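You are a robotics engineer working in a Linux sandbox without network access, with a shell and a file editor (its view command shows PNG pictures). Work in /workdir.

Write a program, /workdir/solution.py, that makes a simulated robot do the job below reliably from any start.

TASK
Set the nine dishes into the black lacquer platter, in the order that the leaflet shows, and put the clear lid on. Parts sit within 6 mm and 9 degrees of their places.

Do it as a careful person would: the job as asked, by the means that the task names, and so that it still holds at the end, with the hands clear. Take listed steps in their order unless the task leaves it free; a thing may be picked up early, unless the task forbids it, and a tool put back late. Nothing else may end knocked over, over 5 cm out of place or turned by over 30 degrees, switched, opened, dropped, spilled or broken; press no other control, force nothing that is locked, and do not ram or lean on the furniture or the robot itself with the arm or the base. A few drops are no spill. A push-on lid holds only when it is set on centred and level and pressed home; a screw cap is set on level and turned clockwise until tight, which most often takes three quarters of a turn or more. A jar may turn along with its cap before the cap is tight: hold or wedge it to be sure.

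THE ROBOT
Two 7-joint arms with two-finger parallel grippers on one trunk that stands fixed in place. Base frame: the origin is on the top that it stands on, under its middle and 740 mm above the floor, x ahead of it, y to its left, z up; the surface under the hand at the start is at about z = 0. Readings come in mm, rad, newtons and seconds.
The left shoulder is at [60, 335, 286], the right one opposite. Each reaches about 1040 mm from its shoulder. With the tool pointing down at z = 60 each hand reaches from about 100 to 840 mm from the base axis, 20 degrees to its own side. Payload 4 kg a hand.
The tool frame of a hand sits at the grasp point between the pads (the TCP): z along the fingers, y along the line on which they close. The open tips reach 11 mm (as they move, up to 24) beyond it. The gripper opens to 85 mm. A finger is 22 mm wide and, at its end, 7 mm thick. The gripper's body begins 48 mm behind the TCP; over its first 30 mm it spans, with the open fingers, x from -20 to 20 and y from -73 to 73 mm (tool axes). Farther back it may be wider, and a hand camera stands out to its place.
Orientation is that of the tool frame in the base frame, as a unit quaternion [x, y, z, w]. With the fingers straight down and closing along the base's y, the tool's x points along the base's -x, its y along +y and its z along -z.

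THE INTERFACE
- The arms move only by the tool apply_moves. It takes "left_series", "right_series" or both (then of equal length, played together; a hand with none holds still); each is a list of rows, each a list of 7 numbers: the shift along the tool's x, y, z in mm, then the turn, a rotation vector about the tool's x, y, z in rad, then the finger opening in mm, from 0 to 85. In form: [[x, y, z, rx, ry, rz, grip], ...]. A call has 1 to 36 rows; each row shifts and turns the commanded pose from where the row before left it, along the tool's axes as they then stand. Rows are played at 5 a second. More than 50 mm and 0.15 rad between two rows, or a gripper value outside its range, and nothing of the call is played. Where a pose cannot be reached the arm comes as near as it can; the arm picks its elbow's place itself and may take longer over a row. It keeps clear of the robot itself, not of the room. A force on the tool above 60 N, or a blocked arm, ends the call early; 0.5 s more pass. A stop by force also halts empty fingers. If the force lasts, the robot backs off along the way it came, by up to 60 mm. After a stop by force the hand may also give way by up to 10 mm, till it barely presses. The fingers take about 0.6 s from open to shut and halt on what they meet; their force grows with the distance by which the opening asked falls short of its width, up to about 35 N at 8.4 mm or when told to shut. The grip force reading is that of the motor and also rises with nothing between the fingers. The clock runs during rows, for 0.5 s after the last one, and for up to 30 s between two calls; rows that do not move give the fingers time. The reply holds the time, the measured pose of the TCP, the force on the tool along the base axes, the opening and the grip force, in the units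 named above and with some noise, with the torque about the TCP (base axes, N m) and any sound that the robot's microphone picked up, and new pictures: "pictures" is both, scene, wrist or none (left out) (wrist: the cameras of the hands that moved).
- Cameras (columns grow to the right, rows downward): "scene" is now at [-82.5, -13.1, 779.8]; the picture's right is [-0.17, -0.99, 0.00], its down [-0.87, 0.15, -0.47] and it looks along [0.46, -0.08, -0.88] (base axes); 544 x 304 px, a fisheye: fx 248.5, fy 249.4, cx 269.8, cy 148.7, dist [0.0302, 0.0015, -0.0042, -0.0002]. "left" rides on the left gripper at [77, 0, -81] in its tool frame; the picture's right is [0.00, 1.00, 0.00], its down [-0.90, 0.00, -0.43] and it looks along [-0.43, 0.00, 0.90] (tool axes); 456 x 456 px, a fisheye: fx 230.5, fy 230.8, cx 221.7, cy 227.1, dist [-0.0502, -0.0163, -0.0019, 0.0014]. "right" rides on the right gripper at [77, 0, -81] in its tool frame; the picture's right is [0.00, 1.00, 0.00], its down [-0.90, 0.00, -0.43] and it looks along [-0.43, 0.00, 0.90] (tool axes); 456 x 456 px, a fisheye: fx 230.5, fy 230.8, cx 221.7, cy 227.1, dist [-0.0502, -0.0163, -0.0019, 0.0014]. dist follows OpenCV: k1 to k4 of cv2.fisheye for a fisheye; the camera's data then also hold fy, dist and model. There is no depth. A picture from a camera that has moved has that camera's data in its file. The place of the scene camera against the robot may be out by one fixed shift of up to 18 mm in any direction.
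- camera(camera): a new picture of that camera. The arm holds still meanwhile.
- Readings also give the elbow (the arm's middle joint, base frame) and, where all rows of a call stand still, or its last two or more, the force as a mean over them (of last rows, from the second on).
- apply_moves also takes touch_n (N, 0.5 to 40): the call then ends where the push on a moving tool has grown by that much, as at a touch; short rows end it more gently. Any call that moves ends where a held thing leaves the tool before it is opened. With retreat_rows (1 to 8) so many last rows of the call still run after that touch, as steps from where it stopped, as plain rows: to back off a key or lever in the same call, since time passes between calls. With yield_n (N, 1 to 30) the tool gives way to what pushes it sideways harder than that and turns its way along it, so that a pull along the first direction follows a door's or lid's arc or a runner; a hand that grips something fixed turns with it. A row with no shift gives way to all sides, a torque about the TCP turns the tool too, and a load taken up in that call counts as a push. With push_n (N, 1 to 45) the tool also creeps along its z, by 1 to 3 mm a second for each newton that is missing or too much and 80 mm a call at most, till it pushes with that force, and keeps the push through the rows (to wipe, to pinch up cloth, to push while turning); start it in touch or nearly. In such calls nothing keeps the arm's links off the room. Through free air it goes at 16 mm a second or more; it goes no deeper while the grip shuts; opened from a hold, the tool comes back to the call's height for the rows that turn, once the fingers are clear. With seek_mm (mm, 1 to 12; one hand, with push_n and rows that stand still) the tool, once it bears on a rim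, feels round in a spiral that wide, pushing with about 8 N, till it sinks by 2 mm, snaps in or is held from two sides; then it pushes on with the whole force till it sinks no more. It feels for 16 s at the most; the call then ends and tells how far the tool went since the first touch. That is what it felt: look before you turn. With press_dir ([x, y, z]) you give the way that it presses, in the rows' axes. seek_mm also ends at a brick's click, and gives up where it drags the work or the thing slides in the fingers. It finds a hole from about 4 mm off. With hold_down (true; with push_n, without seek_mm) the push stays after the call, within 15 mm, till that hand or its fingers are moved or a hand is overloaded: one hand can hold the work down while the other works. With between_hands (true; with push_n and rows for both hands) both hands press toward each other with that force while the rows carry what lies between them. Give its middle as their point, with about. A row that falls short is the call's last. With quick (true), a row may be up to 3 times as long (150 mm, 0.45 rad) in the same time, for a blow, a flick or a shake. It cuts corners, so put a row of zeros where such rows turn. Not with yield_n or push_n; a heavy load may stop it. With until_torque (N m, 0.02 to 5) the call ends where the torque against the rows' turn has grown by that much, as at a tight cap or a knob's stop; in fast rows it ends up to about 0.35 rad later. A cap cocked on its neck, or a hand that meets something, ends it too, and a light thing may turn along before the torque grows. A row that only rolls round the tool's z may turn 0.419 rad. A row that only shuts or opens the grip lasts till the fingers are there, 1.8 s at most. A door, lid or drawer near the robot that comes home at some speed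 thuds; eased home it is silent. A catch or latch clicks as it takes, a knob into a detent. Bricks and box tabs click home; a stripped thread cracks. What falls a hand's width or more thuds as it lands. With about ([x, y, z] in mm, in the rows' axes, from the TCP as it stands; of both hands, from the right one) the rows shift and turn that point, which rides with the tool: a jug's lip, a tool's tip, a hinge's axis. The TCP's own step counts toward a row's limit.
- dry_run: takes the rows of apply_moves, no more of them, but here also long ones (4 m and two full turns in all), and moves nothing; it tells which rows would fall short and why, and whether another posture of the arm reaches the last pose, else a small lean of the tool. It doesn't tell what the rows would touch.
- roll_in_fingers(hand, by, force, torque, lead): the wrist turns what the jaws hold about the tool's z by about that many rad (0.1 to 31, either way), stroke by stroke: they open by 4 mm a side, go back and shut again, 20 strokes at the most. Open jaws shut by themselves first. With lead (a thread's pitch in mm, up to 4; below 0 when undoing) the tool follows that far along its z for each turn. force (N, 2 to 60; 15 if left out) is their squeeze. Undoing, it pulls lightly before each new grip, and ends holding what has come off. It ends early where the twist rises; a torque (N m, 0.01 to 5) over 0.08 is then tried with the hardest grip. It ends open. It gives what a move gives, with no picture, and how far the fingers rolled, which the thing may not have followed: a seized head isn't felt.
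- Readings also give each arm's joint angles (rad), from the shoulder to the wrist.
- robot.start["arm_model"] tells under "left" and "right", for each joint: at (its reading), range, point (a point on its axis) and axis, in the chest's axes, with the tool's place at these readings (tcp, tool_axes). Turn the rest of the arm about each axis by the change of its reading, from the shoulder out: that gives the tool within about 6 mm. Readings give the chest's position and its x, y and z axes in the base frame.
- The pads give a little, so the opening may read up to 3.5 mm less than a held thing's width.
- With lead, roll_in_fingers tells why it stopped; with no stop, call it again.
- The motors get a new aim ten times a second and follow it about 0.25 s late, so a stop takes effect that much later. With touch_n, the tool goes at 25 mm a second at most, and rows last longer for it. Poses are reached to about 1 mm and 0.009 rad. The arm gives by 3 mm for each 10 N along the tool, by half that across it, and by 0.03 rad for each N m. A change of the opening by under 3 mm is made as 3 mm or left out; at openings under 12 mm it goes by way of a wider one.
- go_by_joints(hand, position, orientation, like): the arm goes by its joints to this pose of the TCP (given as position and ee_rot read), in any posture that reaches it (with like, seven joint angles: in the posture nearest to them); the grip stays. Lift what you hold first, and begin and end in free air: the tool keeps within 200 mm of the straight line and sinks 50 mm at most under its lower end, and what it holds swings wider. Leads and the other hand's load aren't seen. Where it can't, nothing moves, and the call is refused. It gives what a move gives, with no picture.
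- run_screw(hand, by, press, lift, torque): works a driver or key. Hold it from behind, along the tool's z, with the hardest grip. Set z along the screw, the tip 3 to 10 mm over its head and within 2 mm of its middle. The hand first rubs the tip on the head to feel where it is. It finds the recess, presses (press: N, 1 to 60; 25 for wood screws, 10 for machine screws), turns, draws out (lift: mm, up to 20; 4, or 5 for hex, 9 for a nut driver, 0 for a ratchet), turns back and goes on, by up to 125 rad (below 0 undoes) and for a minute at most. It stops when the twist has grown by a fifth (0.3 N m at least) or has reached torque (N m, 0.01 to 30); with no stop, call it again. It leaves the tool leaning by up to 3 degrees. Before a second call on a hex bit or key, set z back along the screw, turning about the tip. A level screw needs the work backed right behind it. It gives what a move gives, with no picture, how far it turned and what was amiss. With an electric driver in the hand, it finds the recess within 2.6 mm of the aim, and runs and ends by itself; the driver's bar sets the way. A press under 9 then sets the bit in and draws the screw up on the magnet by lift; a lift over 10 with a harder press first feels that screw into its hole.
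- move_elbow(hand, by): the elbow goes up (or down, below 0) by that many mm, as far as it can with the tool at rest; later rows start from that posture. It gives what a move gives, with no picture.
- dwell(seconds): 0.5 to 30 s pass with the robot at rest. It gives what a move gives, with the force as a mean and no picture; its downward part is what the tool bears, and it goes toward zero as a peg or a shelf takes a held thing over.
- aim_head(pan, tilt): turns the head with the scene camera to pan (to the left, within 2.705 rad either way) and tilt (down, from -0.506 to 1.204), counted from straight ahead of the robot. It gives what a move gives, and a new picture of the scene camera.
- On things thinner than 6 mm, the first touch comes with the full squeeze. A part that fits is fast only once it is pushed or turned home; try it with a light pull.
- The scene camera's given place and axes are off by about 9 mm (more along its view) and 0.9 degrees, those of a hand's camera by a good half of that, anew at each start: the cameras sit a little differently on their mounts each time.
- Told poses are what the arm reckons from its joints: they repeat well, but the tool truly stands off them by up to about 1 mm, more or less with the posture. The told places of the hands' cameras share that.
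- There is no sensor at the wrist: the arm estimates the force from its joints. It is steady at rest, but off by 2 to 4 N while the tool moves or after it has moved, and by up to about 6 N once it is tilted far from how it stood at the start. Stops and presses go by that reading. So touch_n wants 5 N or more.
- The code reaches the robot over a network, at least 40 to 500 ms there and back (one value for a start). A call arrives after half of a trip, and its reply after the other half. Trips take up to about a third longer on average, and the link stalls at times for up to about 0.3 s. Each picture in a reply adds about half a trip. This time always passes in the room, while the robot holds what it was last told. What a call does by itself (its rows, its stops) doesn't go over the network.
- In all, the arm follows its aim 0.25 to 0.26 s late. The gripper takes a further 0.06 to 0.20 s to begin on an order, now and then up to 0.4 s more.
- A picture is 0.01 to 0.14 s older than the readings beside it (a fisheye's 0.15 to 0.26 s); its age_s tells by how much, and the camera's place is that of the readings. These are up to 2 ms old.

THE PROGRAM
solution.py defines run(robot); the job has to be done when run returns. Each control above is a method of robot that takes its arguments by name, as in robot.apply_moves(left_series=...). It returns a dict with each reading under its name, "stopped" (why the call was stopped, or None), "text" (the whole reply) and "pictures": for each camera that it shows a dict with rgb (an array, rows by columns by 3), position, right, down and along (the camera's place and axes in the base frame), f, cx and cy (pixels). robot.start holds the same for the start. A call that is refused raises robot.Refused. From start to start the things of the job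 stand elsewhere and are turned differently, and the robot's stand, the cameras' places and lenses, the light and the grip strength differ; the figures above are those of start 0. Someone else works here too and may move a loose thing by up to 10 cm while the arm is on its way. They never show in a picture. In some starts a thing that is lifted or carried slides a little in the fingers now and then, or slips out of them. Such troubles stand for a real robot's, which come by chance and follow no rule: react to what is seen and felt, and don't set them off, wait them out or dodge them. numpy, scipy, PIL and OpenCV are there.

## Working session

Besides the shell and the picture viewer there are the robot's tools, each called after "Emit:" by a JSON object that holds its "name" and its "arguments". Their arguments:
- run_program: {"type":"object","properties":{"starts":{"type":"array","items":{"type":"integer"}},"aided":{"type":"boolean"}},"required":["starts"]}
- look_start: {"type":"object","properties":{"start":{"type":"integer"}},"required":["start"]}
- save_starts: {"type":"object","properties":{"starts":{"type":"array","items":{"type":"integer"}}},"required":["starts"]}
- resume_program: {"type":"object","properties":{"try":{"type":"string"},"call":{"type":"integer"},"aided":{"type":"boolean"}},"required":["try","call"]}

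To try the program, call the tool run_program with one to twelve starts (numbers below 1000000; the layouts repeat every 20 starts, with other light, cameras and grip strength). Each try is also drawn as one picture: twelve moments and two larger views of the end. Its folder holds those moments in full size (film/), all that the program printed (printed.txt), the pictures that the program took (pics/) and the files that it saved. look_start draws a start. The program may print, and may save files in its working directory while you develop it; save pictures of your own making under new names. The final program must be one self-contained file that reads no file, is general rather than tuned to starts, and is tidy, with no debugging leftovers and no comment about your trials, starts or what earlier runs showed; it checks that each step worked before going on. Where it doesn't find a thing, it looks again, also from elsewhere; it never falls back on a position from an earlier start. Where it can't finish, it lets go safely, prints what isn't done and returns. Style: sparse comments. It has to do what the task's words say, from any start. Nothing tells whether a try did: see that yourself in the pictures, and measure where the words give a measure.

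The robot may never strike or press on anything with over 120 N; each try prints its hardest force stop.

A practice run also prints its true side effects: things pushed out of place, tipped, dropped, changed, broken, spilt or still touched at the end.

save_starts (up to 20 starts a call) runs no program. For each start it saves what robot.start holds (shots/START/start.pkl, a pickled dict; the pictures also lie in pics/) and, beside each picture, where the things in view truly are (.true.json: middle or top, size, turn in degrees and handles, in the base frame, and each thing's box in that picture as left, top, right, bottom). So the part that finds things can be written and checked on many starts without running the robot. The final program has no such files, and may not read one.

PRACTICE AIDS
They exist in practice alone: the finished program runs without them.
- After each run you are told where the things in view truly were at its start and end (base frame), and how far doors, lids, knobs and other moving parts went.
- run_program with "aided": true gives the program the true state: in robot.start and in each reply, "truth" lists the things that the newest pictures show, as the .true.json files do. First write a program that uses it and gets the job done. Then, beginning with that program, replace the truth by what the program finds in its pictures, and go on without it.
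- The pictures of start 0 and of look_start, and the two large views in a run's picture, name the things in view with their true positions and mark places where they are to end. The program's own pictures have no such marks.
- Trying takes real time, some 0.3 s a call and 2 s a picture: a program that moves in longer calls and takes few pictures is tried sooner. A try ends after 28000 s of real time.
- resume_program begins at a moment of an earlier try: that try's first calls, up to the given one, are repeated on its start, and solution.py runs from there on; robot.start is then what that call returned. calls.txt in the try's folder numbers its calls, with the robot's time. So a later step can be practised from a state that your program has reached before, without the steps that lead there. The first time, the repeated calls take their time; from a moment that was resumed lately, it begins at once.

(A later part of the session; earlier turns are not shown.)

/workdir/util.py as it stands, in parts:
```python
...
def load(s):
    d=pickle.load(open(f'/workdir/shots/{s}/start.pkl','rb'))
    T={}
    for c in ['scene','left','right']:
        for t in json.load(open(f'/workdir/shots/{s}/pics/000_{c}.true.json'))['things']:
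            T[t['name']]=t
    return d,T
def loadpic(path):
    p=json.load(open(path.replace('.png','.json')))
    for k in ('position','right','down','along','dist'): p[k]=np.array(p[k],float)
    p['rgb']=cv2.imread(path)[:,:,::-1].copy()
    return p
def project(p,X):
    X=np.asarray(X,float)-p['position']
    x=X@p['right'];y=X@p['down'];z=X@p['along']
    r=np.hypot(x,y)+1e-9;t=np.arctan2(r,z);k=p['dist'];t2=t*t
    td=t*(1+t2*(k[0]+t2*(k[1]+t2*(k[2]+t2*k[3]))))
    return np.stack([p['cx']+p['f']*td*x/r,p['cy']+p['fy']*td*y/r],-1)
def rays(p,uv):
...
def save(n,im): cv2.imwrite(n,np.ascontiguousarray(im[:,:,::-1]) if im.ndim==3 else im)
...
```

View /workdir/v/a.png

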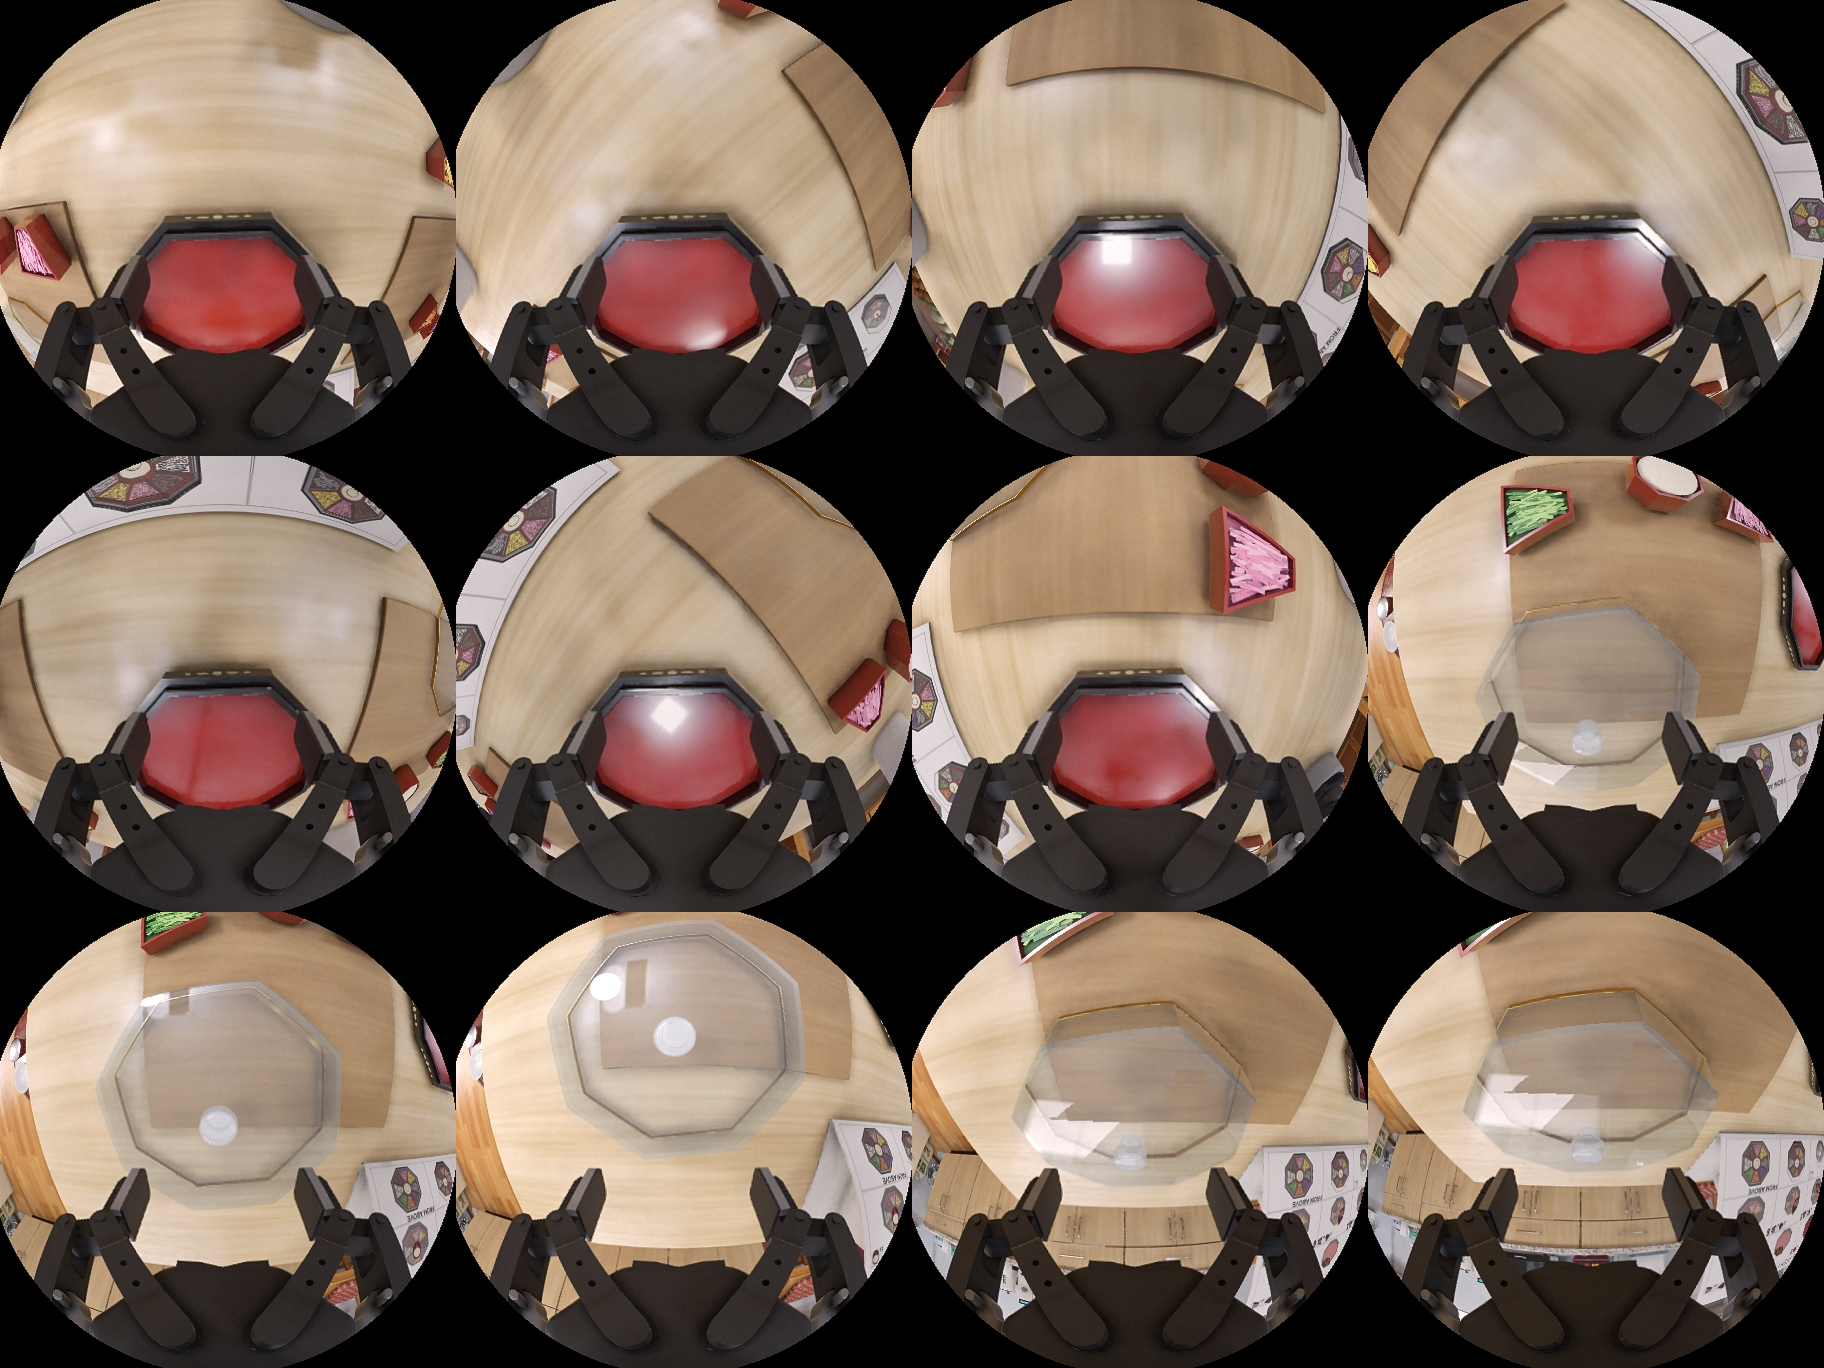

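View /workdir/v/b.png

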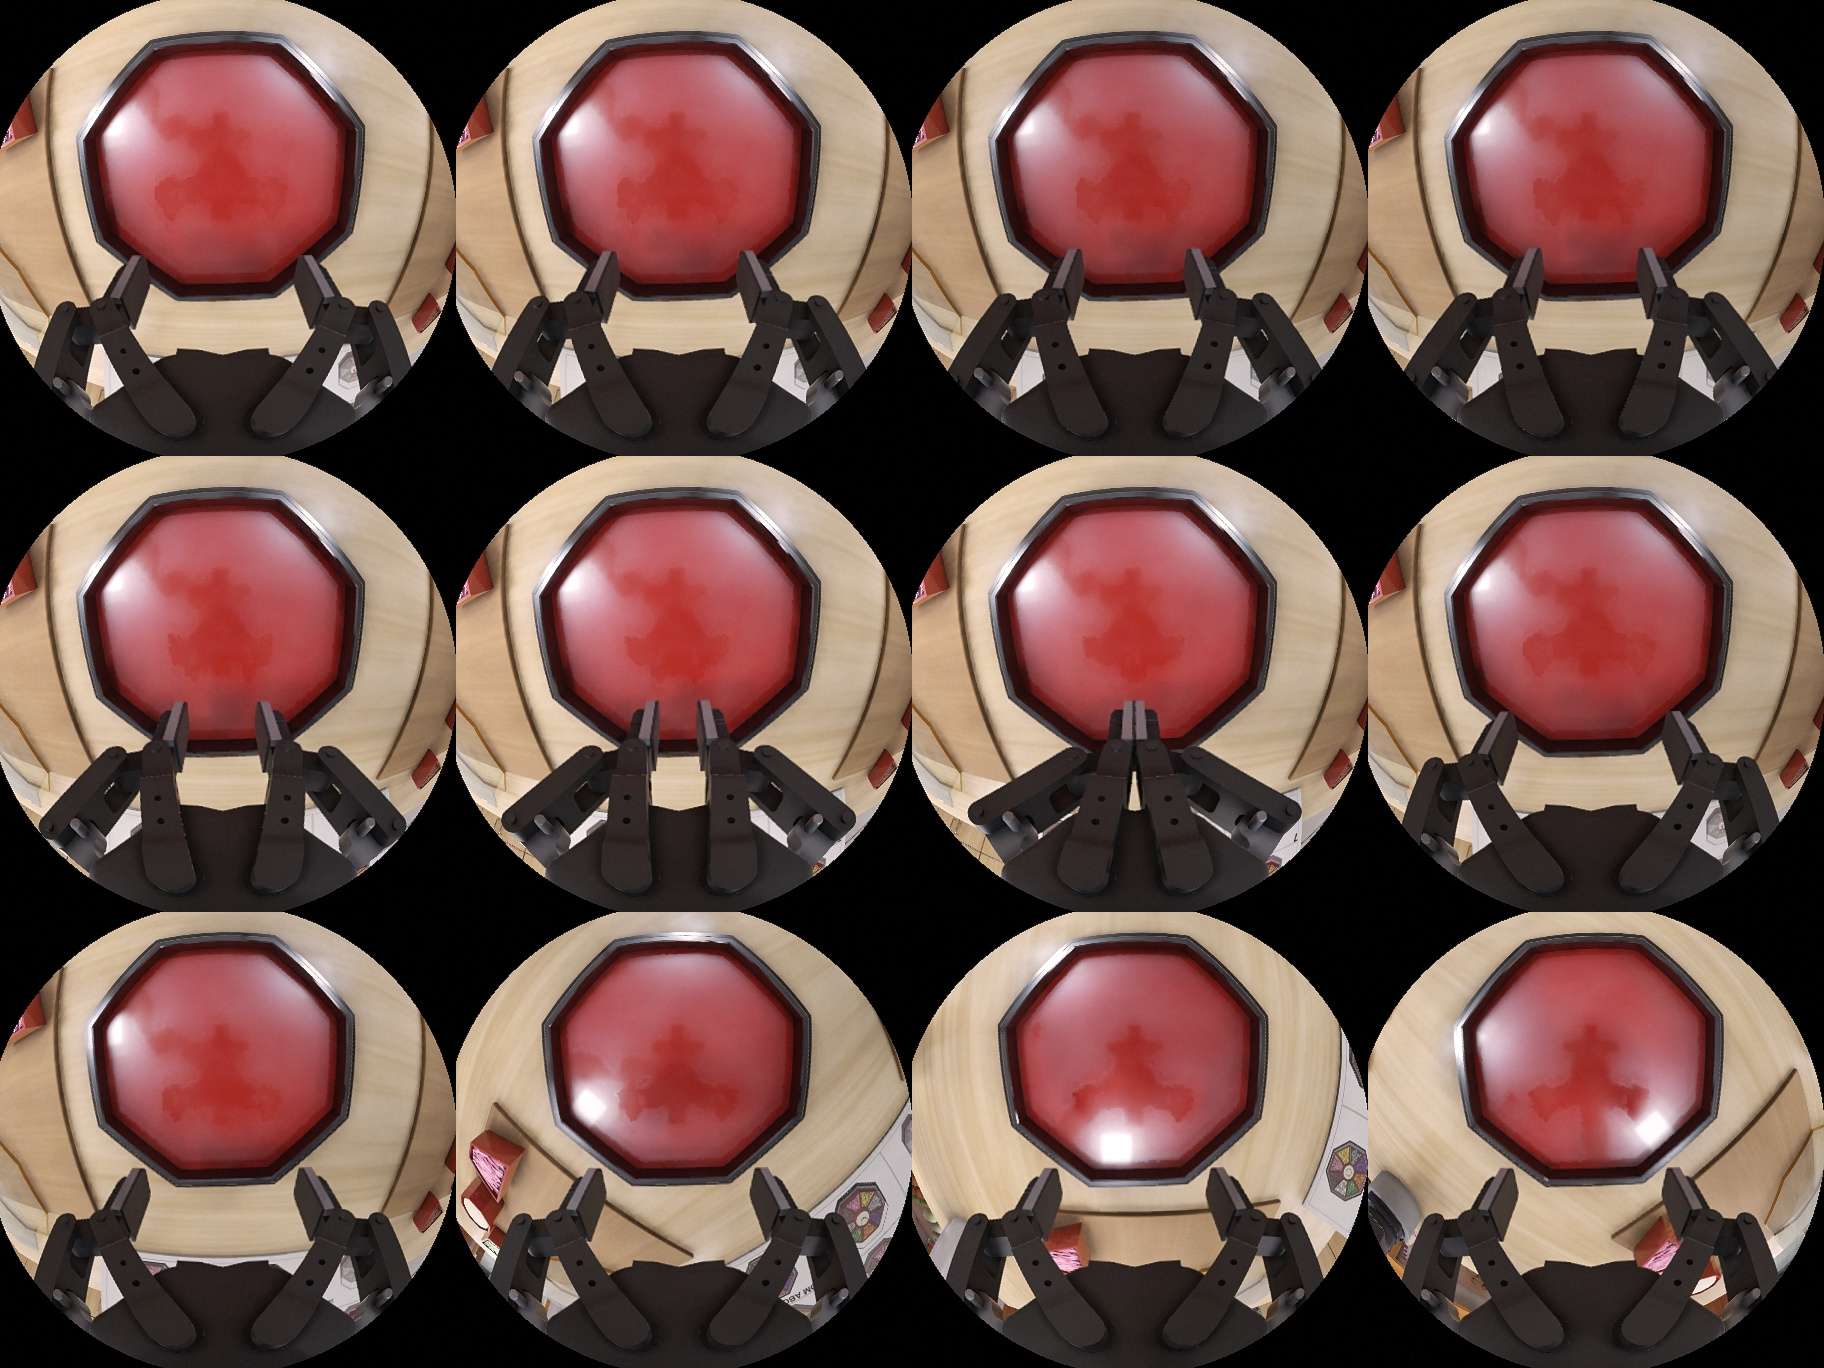

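```bash
cd /workdir; cat > meas.py <<'E'
from util import *
from scipy.spatial.transform import Rotation as Rot
from scipy.optimize import least_squares
from scipy.ndimage import map_coordinates, gaussian_filter1d
def corrected(p,c):
    q=dict(p);A=np.array([p['right'],p['down'],p['along']]).T
    q['position']=p['position']+A@c[:3]
    B=A@Rot.from_rotvec(c[3:]).as_matrix()
    q['right'],q['down'],q['along']=B.T
    return q
def octo(a,z):
    t=np.pi/8+np.arange(8)*np.pi/4;r=a/np.cos(np.pi/8)
    return np.c_[r*np.cos(t),r*np.sin(t),np.full(8,z)]
def place(P,x,y,yaw,z=0):
    return Rot.from_euler('z',yaw).apply(P)+[x,y,z]
def draw(p,loops,box,k,cols=None):
    x0,y0,w,h=box
    im=cv2.resize(p['rgb'][y0:y0+h,x0:x0+w],None,fx=k,fy=k,interpolation=cv2.INTER_CUBIC)
    for j,P in enumerate(loops):
        for a,b in zip(P,np.roll(P,-1,0)):
            uv=project(p,a+np.linspace(0,1,9)[:,None]*(b-a))
            for u in (uv-[x0,y0]+.5)*k-.5:
                cv2.circle(im,(int(u[0]*16),int(u[1]*16)),20,[(0,255,0),(0,255,255),(255,255,0),(0,128,255),(255,0,255),(255,255,255)][j%6],-1,cv2.LINE_AA,4)
    return im
def find(p,A,B,rng,n=8):
    """offset in px of strongest edge along segment A-B"""
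    t=np.linspace(0,1,n)[:,None]
    uv=project(p,A+t*(B-A));d=uv[-1]-uv[0];d/=np.linalg.norm(d);nr=np.array([d[1],-d[0]])
    s=np.arange(-rng-1,rng+1.01,.25)
    q=uv[:,None]+s[None,:,None]*nr
    im=cv2.remap(p['rgb'].astype(np.float32),q[...,0].astype(np.float32),q[...,1].astype(np.float32),cv2.INTER_CUBIC).mean(0)
    g=np.linalg.norm(gaussian_filter1d(im,2,axis=0,order=1),axis=1)*4
    i=4+np.argmax(g[4:-4]);den=g[i-1]-2*g[i]+g[i+1]
    o=s[i]+(.25*.5*(g[i-1]-g[i+1])/den if den<0 else 0)
    ok=g[i]>=g[i-1] and g[i]>=g[i+1] and g[i]>5
    return project(p,(A+B)/2)+o*nr,nr,ok
E
cat > m1.py <<'E'
from meas import *
L=pickle.load(open('runs/004_start0/log1.pkl','rb'))
P=[(l[0],l[2]['pictures']['right']) for l in L if l[0][0]=='p']
def loops(v):
    x,y,yaw,a0,z1,a1,a2,z0=v[6:]
    return [place(o,x,y,yaw) for o in (octo(a0,z1),octo(a2,24),octo(a2,z0),octo(a1,24),octo(a1,z1),octo(a0,0))]
v=np.r_[np.zeros(6),317,-90,np.radians(2),99,14,93,88,4]
def segs(v,p,tag):
    ls=loops(v);out=[]
    for k in range(8):
        m=(ls[0][k]+ls[0][(k+1)%8])/2;n=m-np.r_[v[6:8],m[2]];n/=np.linalg.norm(n)
        d=(p['position']-m)@n
        use=[0,1] if -170<d<-10 and tag!='pside' else []
        if d>30: use=[5,1]
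        if tag=='plow': use=use+[2]
        for j in use:
            for t in (.1,.37,.63):
                a,b=ls[j][k],ls[j][(k+1)%8]
                out.append((a+t*(b-a),a+(t+.27)*(b-a)))
    return out
if __name__=='__main__':
  for rng in (8,5,3,2,1.5,1.5,1.5):
    obs=[]
    for tag,p in P:
        q=corrected(p,v[:6])
        obs.append([find(q,a,b,rng) for a,b in segs(v,q,tag)])
    v0=v.copy()
    # keep segment choice fixed
    idx=[]
    def res(w):
        r=[]
        ls=loops(w);ls0=loops(v0)
        for (tag,p),ob in zip(P,obs):
            q0=corrected(p,v0[:6]);M=[]
            for k in range(8):
                m=(ls0[0][k]+ls0[0][(k+1)%8])/2;n=m-np.r_[v0[6:8],m[2]];n/=np.linalg.norm(n)
                d=(q0['position']-m)@n
                use=[0,1] if -170<d<-10 and tag!='pside' else []
                if d>30: use=[5,1]
                if tag=='plow': use=use+[2]
                for j in use:
                    for t in (.1,.37,.63):
                        a,b=ls[j][k],ls[j][(k+1)%8];M.append(a+(t+.135)*(b-a))
            uv=project(corrected(p,w[:6]),np.array(M))
            r+= [((u-o[0])@o[1])*o[2] for u,o in zip(uv,ob)]
        return np.r_[r,(w[9]-99)*30,(w[11]-93),(w[10]-14)*.3]
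    s=least_squares(res,v,loss='cauchy',f_scale=rng/4,x_scale=[1,1,1,.01,.01,.01,1,1,.01,1,1,1,1,1]);v=s.x
    print(rng,v.round(3),np.median(abs(s.fun)))
  np.save('v1.npy',v)
  save('v/a.png',np.vstack([np.hstack([draw(corrected(P[i][1],v[:6]),loops(v),(70,10,300,270),3) for i in (1,7)]),np.hstack([draw(corrected(P[i][1],v[:6]),loops(v),(140,200,150,80),6) for i in (2,5)])]))
E
python3 m1.py
```

```text
8 [-5.00000e-03  4.36700e+00 -1.16130e+01 -1.50000e-02 -1.10000e-02
  3.20000e-02  3.17179e+02 -8.96090e+01  2.00000e-03  9.89760e+01
  1.88030e+01  9.30000e+01  9.56570e+01  1.13490e+01] 0.4447670316858077
5 [-3.10000e-02  4.33900e+00 -8.06200e+00 -9.00000e-03 -1.10000e-02
  3.30000e-02  3.17125e+02 -8.95550e+01  1.00000e-03  9.89740e+01
  1.54510e+01  9.30000e+01  9.39400e+01  1.19120e+01] 0.42173168701736724
3 [-8.7000e-02  3.9880e+00 -7.9270e+00 -1.0000e-02 -1.1000e-02  3.4000e-02
  3.1708e+02 -8.9583e+01 -1.0000e-03  9.8136e+01  1.6631e+01  9.3000e+01
  9.3935e+01  1.1186e+01] 0.3400741417806409
2 [-1.12000e-01  3.87000e+00 -7.79800e+00 -1.10000e-02 -1.10000e-02
  3.30000e-02  3.17056e+02 -8.95980e+01  1.00000e-03  9.81930e+01
  1.64100e+01  9.30000e+01  9.39640e+01  1.09410e+01] 0.291377337335356
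1.5 [ 1.90000e-02  3.44200e+00 -7.89800e+00 -1.20000e-02 -1.10000e-02
  3.30000e-02  3.17051e+02 -8.96060e+01  1.00000e-03  9.82670e+01
  1.62610e+01  9.30000e+01  9.40910e+01  1.08210e+01] 0.2264572996624594
1.5 [ 3.20000e-02  3.21400e+00 -7.98700e+00 -1.40000e-02 -1.10000e-02
  3.30000e-02  3.17052e+02 -8.96070e+01  2.00000e-03  9.83080e+01
  1.62020e+01  9.30000e+01  9.41510e+01  1.07220e+01] 0.20861333244830746
1.5 [ 2.00000e-02  3.09100e+00 -8.03100e+00 -1.40000e-02 -1.10000e-02
  3.20000e-02  3.17054e+02 -8.96080e+01  3.00000e-03  9.83420e+01
  1.61460e+01  9.30000e+01  9.41820e+01  1.06620e+01] 0.20454824063888288
```

View /workdir/v/a.png

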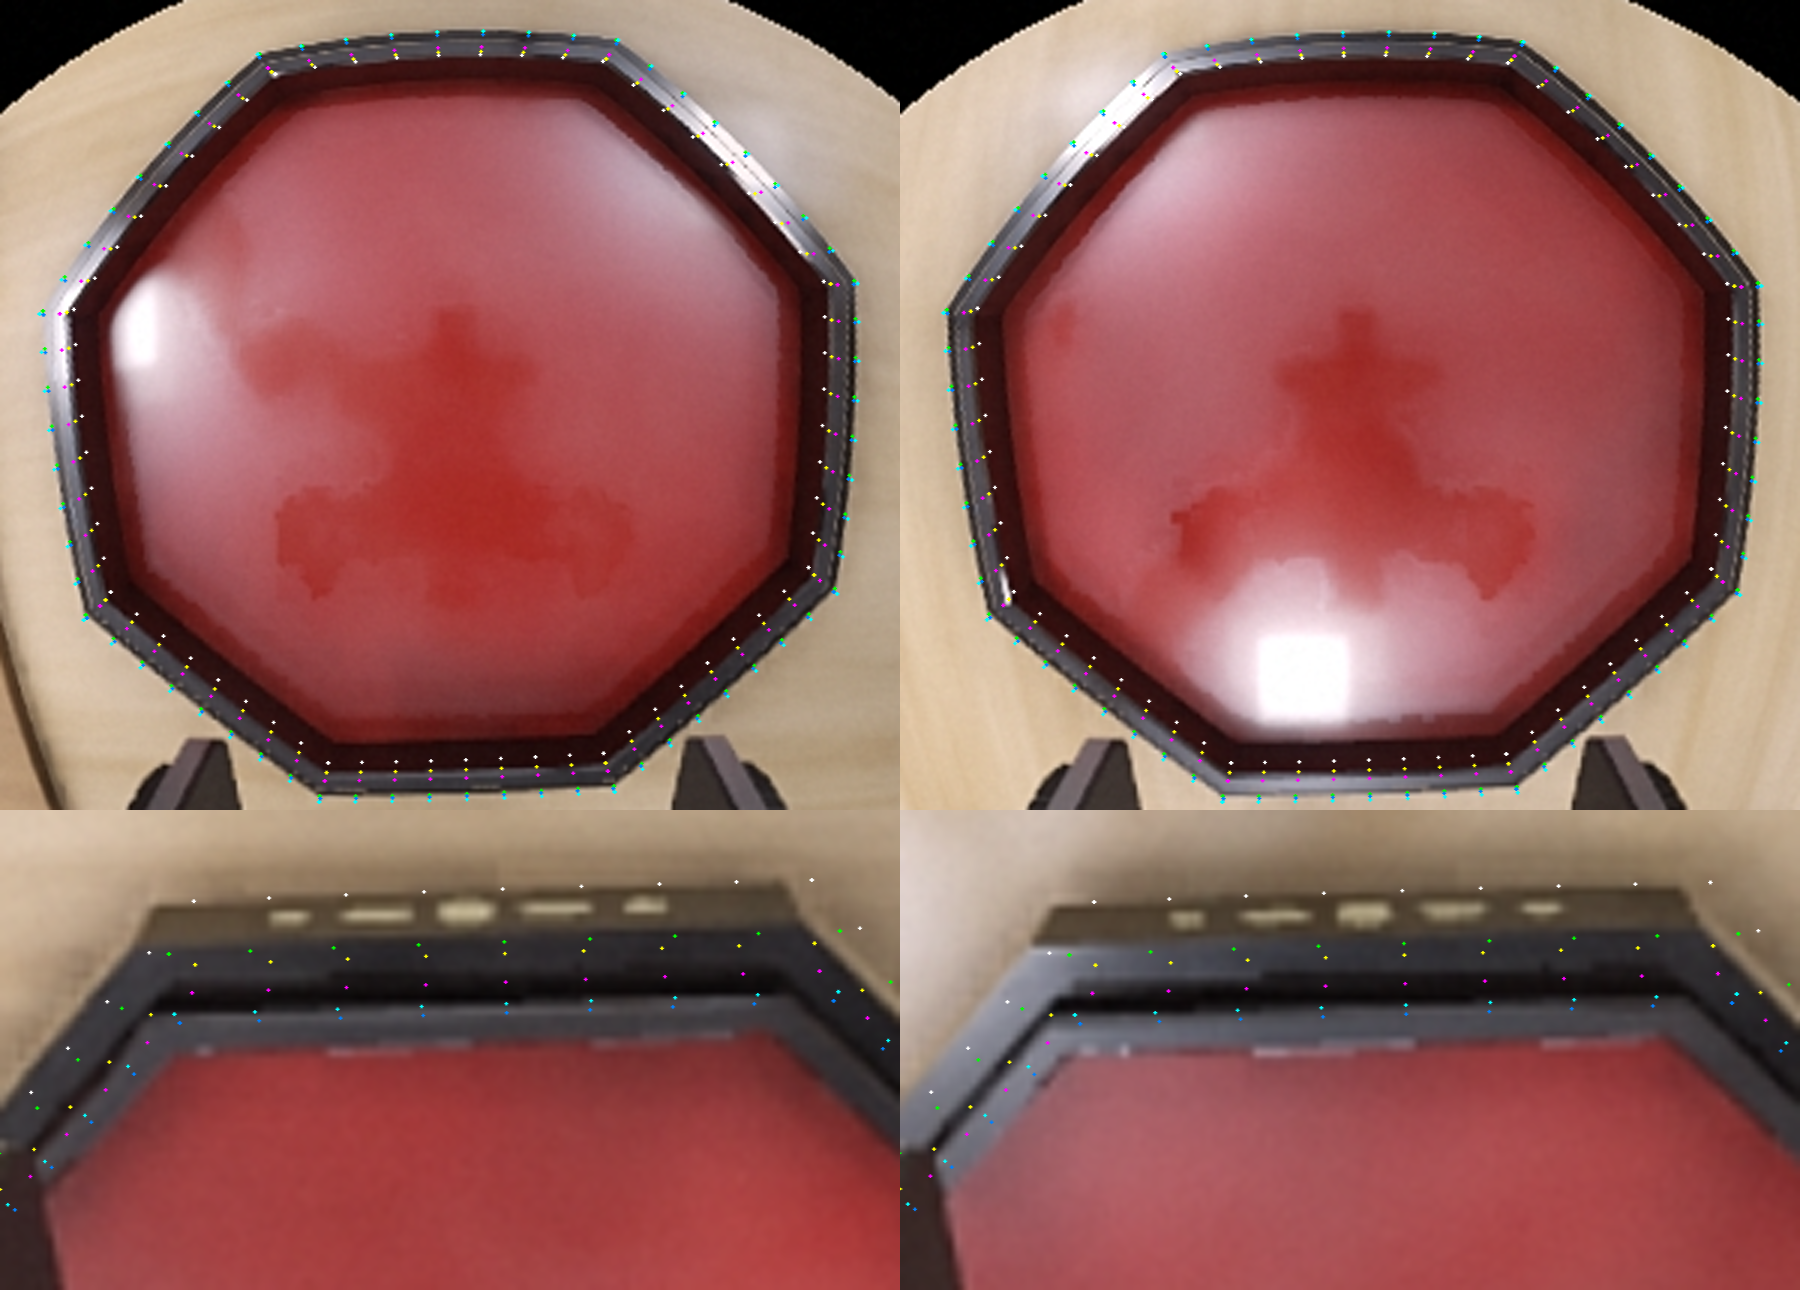

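```bash
cd /workdir; cat >> meas.py <<'E'
def findf(p,A,B,rng,out,feat,n=8):
    """feat: function rgb->scalar that rises towards `out` (3d offset)"""
    t=np.linspace(0,1,n)[:,None]
    uv=project(p,A+t*(B-A));d=uv[-1]-uv[0];d/=np.linalg.norm(d);nr=np.array([d[1],-d[0]])
    m=(A+B)/2
    if (project(p,m+out)-project(p,m))@nr<0: nr=-nr
    s=np.arange(-rng-1,rng+1.01,.25)
    q=uv[:,None]+s[None,:,None]*nr
    im=cv2.remap(p['rgb'].astype(np.float32),q[...,0].astype(np.float32),q[...,1].astype(np.float32),cv2.INTER_CUBIC).mean(0)
    g=gaussian_filter1d(feat(im),2,axis=0,order=1)*4
    i=4+np.argmax(g[4:-4]);den=g[i-1]-2*g[i]+g[i+1]
    o=s[i]+(.25*.5*(g[i-1]-g[i+1])/den if den<0 else 0)
    ok=g[i]>=g[i-1] and g[i]>=g[i+1] and g[i]>3
    return project(p,m)+o*nr,nr,ok
E
cat > m1.py <<'E'
from meas import *
np.set_printoptions(suppress=True,linewidth=200)
L=pickle.load(open('runs/004_start0/log1.pkl','rb'))
P=[(l[0],l[2]['pictures']['right']) for l in L if l[0][0]=='p']
def loops(v):
    x,y,yaw,a0,z1,a1,a2,z0=v[6:]
    return [place(o,x,y,yaw) for o in (octo(a0,z1),octo(a2,24),octo(a2,z0),octo(a1,24),octo(a1,z1),octo(a0,0))]
v=np.r_[np.zeros(6),317,-90,np.radians(2),99,15,93,88.5,5]
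G=lambda c:c[:,1];nR=lambda c:-c[:,0];nRG=lambda c:c[:,1]-c[:,0];nG=lambda c:-c[:,1]
def segs(v,p,tag,stage):
    ls=loops(v);out=[]
    for k in range(8):
        m=(ls[0][k]+ls[0][(k+1)%8])/2;n=m-np.r_[v[6:8],m[2]];n/=np.linalg.norm(n)
        d=(p['position']-m)@n
        use=[]
        if tag=='ptop' and d>-110: use=[(0,G)]
        if tag=='plow' and d>-85: use=[(0,G)]
        if tag=='plow' and d<-120 and stage: use=[(3,G)]
        if tag!='pside': use+=[(2,nR)]+[(1,G)]*stage
        if tag=='pside' and d>15: use=[(5,G),(1,nRG)]+[(4,G),(3,nG)]*stage*int(d>50)
        for j,f in use:
            for t in (.1,.37,.63): out.append((j,k,t,f,n))
    return out
if __name__=='__main__':
  for it,rng in enumerate((8,5,3,2,2,1.5,1.5,1.5,1.5)):
    obs=[];S=[];ls=loops(v)
    for tag,p in P:
        q=corrected(p,v[:6]);sg=segs(v,q,tag,int(it>2));S.append(sg)
        obs.append([findf(q,ls[j][k]+t*(ls[j][(k+1)%8]-ls[j][k]),ls[j][k]+(t+.27)*(ls[j][(k+1)%8]-ls[j][k]),rng,n,f) for j,k,t,f,n in sg])
    def res(w):
        r=[];ls=loops(w)
        for (tag,p),ob,sg in zip(P,obs,S):
            M=[ls[j][k]+(t+.135)*(ls[j][(k+1)%8]-ls[j][k]) for j,k,t,f,n in sg]
            uv=project(corrected(p,w[:6]),np.array(M))
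            r+= [((u-o[0])@o[1])*o[2] for u,o in zip(uv,ob)]
        return np.r_[r,(w[9]-99)*10,(w[11]-93)*.3,(w[10]-15)*.3]
    s=least_squares(res,v,loss='soft_l1',f_scale=rng/4,x_scale=[1,1,1,.01,.01,.01,1,1,.01,1,1,1,1,1]);v=s.x
    print(rng,v.round(3),np.median(abs(s.fun)))
  np.save('v1.npy',v)
  save('v/a.png',np.vstack([np.hstack([draw(corrected(P[i][1],v[:6]),loops(v),(70,10,300,270),3) for i in (1,7)]),np.hstack([draw(corrected(P[i][1],v[:6]),loops(v),(140,200,150,80),6) for i in (2,5)])]))
E
python3 m1.py
```

```text
8 [ -1.176  -8.126 -10.64   -0.061   0.007   0.001 316.982 -89.575   0.034  98.925  13.41   93.     90.953  -0.967] 0.597705756145562
5 [ -1.17    2.293  -9.703  -0.018   0.007   0.001 317.139 -89.404   0.034  97.588  19.251  93.     88.288   4.631] 0.29726479840460684
3 [ -0.999   4.596 -10.058  -0.01    0.006   0.001 317.148 -89.488   0.034  97.427  20.389  93.     87.364   7.692] 0.20768699982969352
2 [ -0.609   5.589  -9.422  -0.006   0.004   0.002 317.012 -89.646   0.033  97.543  19.7    92.665  86.899   8.499] 0.25685244433147947
2 [ -0.52    5.613  -9.411  -0.006   0.004   0.002 317.017 -89.648   0.033  97.551  19.699  92.674  86.888   8.521] 0.25517442525947565
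1.5 [ -0.38    5.639  -9.473  -0.006   0.002   0.003 317.014 -89.643   0.031  97.65   19.617  92.671  86.897   8.567] 0.2361833792170572
1.5 [ -0.339   5.678  -9.477  -0.006   0.002   0.004 317.013 -89.637   0.031  97.757  19.43   92.618  86.898   8.579] 0.2311491963739269
1.5 [ -0.313   5.706  -9.466  -0.006   0.002   0.004 317.012 -89.632   0.031  97.841  19.262  92.603  86.898   8.578] 0.22992699493138927
1.5 [ -0.296   5.717  -9.464  -0.006   0.002   0.004 317.013 -89.63    0.031  97.879  19.189  92.594  86.898   8.578] 0.2284265402970937
```

View /workdir/v/a.png

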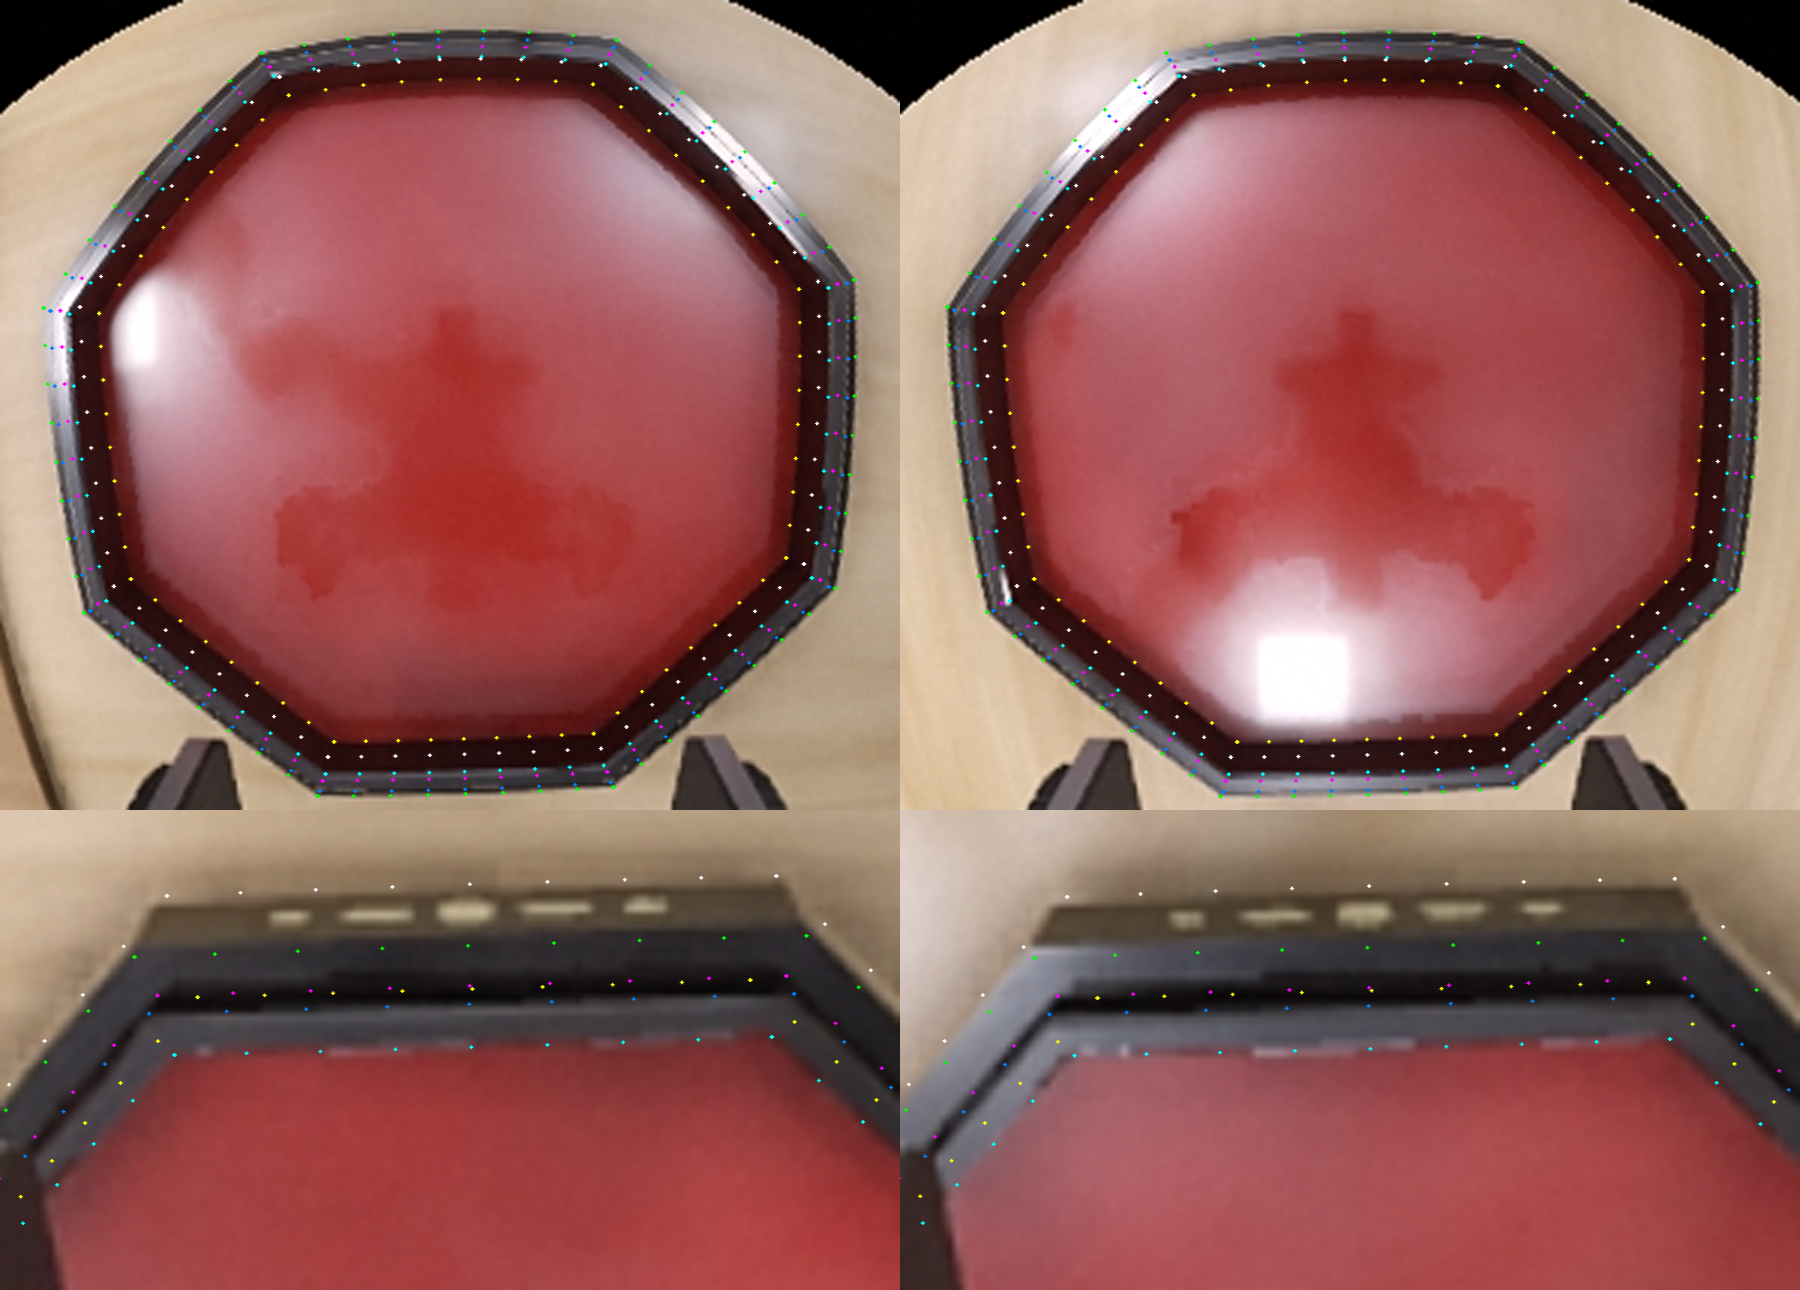

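```bash
cd /workdir; cat > ba.py <<'E'
from meas import *
import glob
np.set_printoptions(suppress=True,linewidth=200)
P=[loadpic(f) for f in sorted(glob.glob('runs/003_start0/pics/*right.png'))]
L=pickle.load(open('runs/004_start0/log1.pkl','rb'))
P+=[l[2]['pictures']['right'] for l in L if l[0][0]!='g']
sift=cv2.SIFT_create(contrastThreshold=0.015)
F=[]
yy,xx=np.mgrid[:456,:456]
mask=((np.hypot(xx-222,yy-227)<222)&(yy<250)).astype(np.uint8)
mask[250:340,160:285]=1
for p in P:
    g=cv2.cvtColor(p['rgb'],cv2.COLOR_RGB2GRAY)
    k,d=sift.detectAndCompute(g,mask);F.append((np.array([a.pt for a in k])-.25,d))
bf=cv2.BFMatcher();M=[]
for i in range(len(P)):
  for j in range(i):
    b=np.linalg.norm(P[i]['position']-P[j]['position'])
    if b>300: continue
    m=[a for a,c in bf.knnMatch(F[i][1],F[j][1],k=2) if a.distance<.65*c.distance]
    if len(m)>5: M.append((i,j,F[i][0][[a.queryIdx for a in m]],F[j][0][[a.trainIdx for a in m]]))
print(len(M),sum(len(m[2]) for m in M))
def cam(p,v):
    q=corrected(p,v[:6]);q['f']=p['f']*(1+v[6]);q['fy']=p['fy']*(1+v[6]);q['cx']=p['cx']+v[7];q['cy']=p['cy']+v[8];q['dist']=p['dist']+[v[9],0,0,0];return q
def res(v,free):
    v=v*free
    Q=[cam(p,v) for p in P];r=[]
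    for i,j,a,b in M:
        ra=rays(Q[i],a);rb=rays(Q[j],b);t=Q[j]['position']-Q[i]['position'];t/=np.linalg.norm(t)
        na=np.cross(t,ra);nb=np.cross(t,rb)
        r.append((na*rb).sum(1)/np.sqrt((na**2).sum(1)+(nb**2).sum(1))*230)
    return np.concatenate(r+[v*1e-3])
for free in ([1]*6+[0]*4,[1]*7+[0]*3,[1]*9+[0],[1]*10):
    v=np.zeros(10)
    for fs in (2,.3):
        s=least_squares(res,v,args=(np.array(free),),loss='cauchy',f_scale=fs,x_scale=[1,1,1,.01,.01,.01,.01,1,1,.01]);v=s.x
    print(v.round(4),np.median(abs(s.fun)),s.cost)
E
python3 ba.py
```

```text
298 4808
[ -0.0866   6.0295 -10.1191  -0.0077   0.0009   0.0023   0.       0.       0.       0.    ] 2.5212859161522894 1177.546653478247
[ -0.0647   4.9117 -10.0185  -0.0101   0.0006   0.0023   0.0021   0.       0.       0.    ] 2.5148203915811953 1176.999384188264
[-0.0681  4.7861 -9.8261 -0.0076  0.0017  0.0024  0.0013  0.2174 -0.5888  0.    ] 2.5167367419300173 1176.7770914002174
[ -0.0716   4.9247 -10.1296  -0.0087   0.0021   0.0025   0.0035   0.2827  -0.4497  -0.0024] 2.5118805276200007 1176.486435854739
```

```bash
cd /workdir; cat > m1.py <<'E'
from meas import *
np.set_printoptions(suppress=True,linewidth=200)
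L=pickle.load(open('runs/004_start0/log1.pkl','rb'))
P=[(l[0],l[2]['pictures']['right']) for l in L if l[0][0] in 'pgd']
c=np.array([-0.0866,6.0295,-10.1191,-0.0077,0.0009,0.0023])
import matplotlib
E
python3 -c "import matplotlib" ; cat > m2.py <<'E'
from meas import *
np.set_printoptions(suppress=True,linewidth=200)
L=pickle.load(open('runs/004_start0/log1.pkl','rb'))
P=[(l[0],l[2]['pictures']['right']) for l in L if l[0][0] in 'pd']+[(l[0],l[2]['pictures']['right']) for l in L if l[0]=='g85']
c=np.array([-0.0866,6.0295,-10.1191,-0.0077,0.0009,0.0023])
# cross-section back projection: mean gradient magnitude in (a,z) space
a,z=np.meshgrid(np.arange(76,106,.04),np.arange(28,-4,-.04))
out=[]
for sel in (0,1):
  acc=np.zeros(a.shape+(3,));n=0
  for tag,p in P:
    q=corrected(p,c)
    g=cv2.resize(p['rgb'].astype(np.float32),None,fx=4,fy=4,interpolation=cv2.INTER_CUBIC)
    g=np.log(np.maximum(g,0)+30) if sel else g/100
    gm=np.sqrt((cv2.Sobel(g,-1,1,0)**2+cv2.Sobel(g,-1,0,1)**2).sum(-1))
    for k in range(8):
        t=np.radians(2)+k*np.pi/4;nr=np.array([np.cos(t),np.sin(t),0]);tg=np.array([-np.sin(t),np.cos(t),0])
        m=np.array([317.0,-89.6,0])
        d=(q['position']-m)@nr-99;l=abs((q['position']-m)@tg)
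        uv=project(q,m+nr*95+[0,0,20])
        if l>60 or uv[1]>255 or np.hypot(*(uv-225))>205 or abs(d)>170: continue
        ch=0 if d>10 else 1 if d>-75 else 2
        for u in (-12,0,12):
            X=m+tg*u+a[::4,::4,None]*nr+z[::4,::4,None]*np.array([0,0,1])
            uv=((project(q,X)+.5)*4-.5).astype(np.float32)
            acc[...,ch]+=cv2.resize(cv2.remap(gm,uv[...,0],uv[...,1],cv2.INTER_LINEAR),a.shape[::-1])
  im=(acc/acc.max((0,1))*255).astype(np.uint8)
  for A in range(76,106,2):
    x=int((A-76)/.04);cv2.putText(im,str(A),(x-8,790),0,.4,(255,255,255));im[::10,x]=255
  for Z in range(-2,28,2):
    y=int((28-Z)/.04);cv2.putText(im,str(Z),(2,y),0,.4,(255,255,255));im[y,::10]=255
  out.append(im)
save('v/a.png',np.hstack(out))
E
python3 m2.py
```

```text
Traceback (most recent call last):
  File "<string>", line 1, in <module>
    import matplotlib
ModuleNotFoundError: No module named 'matplotlib'
```

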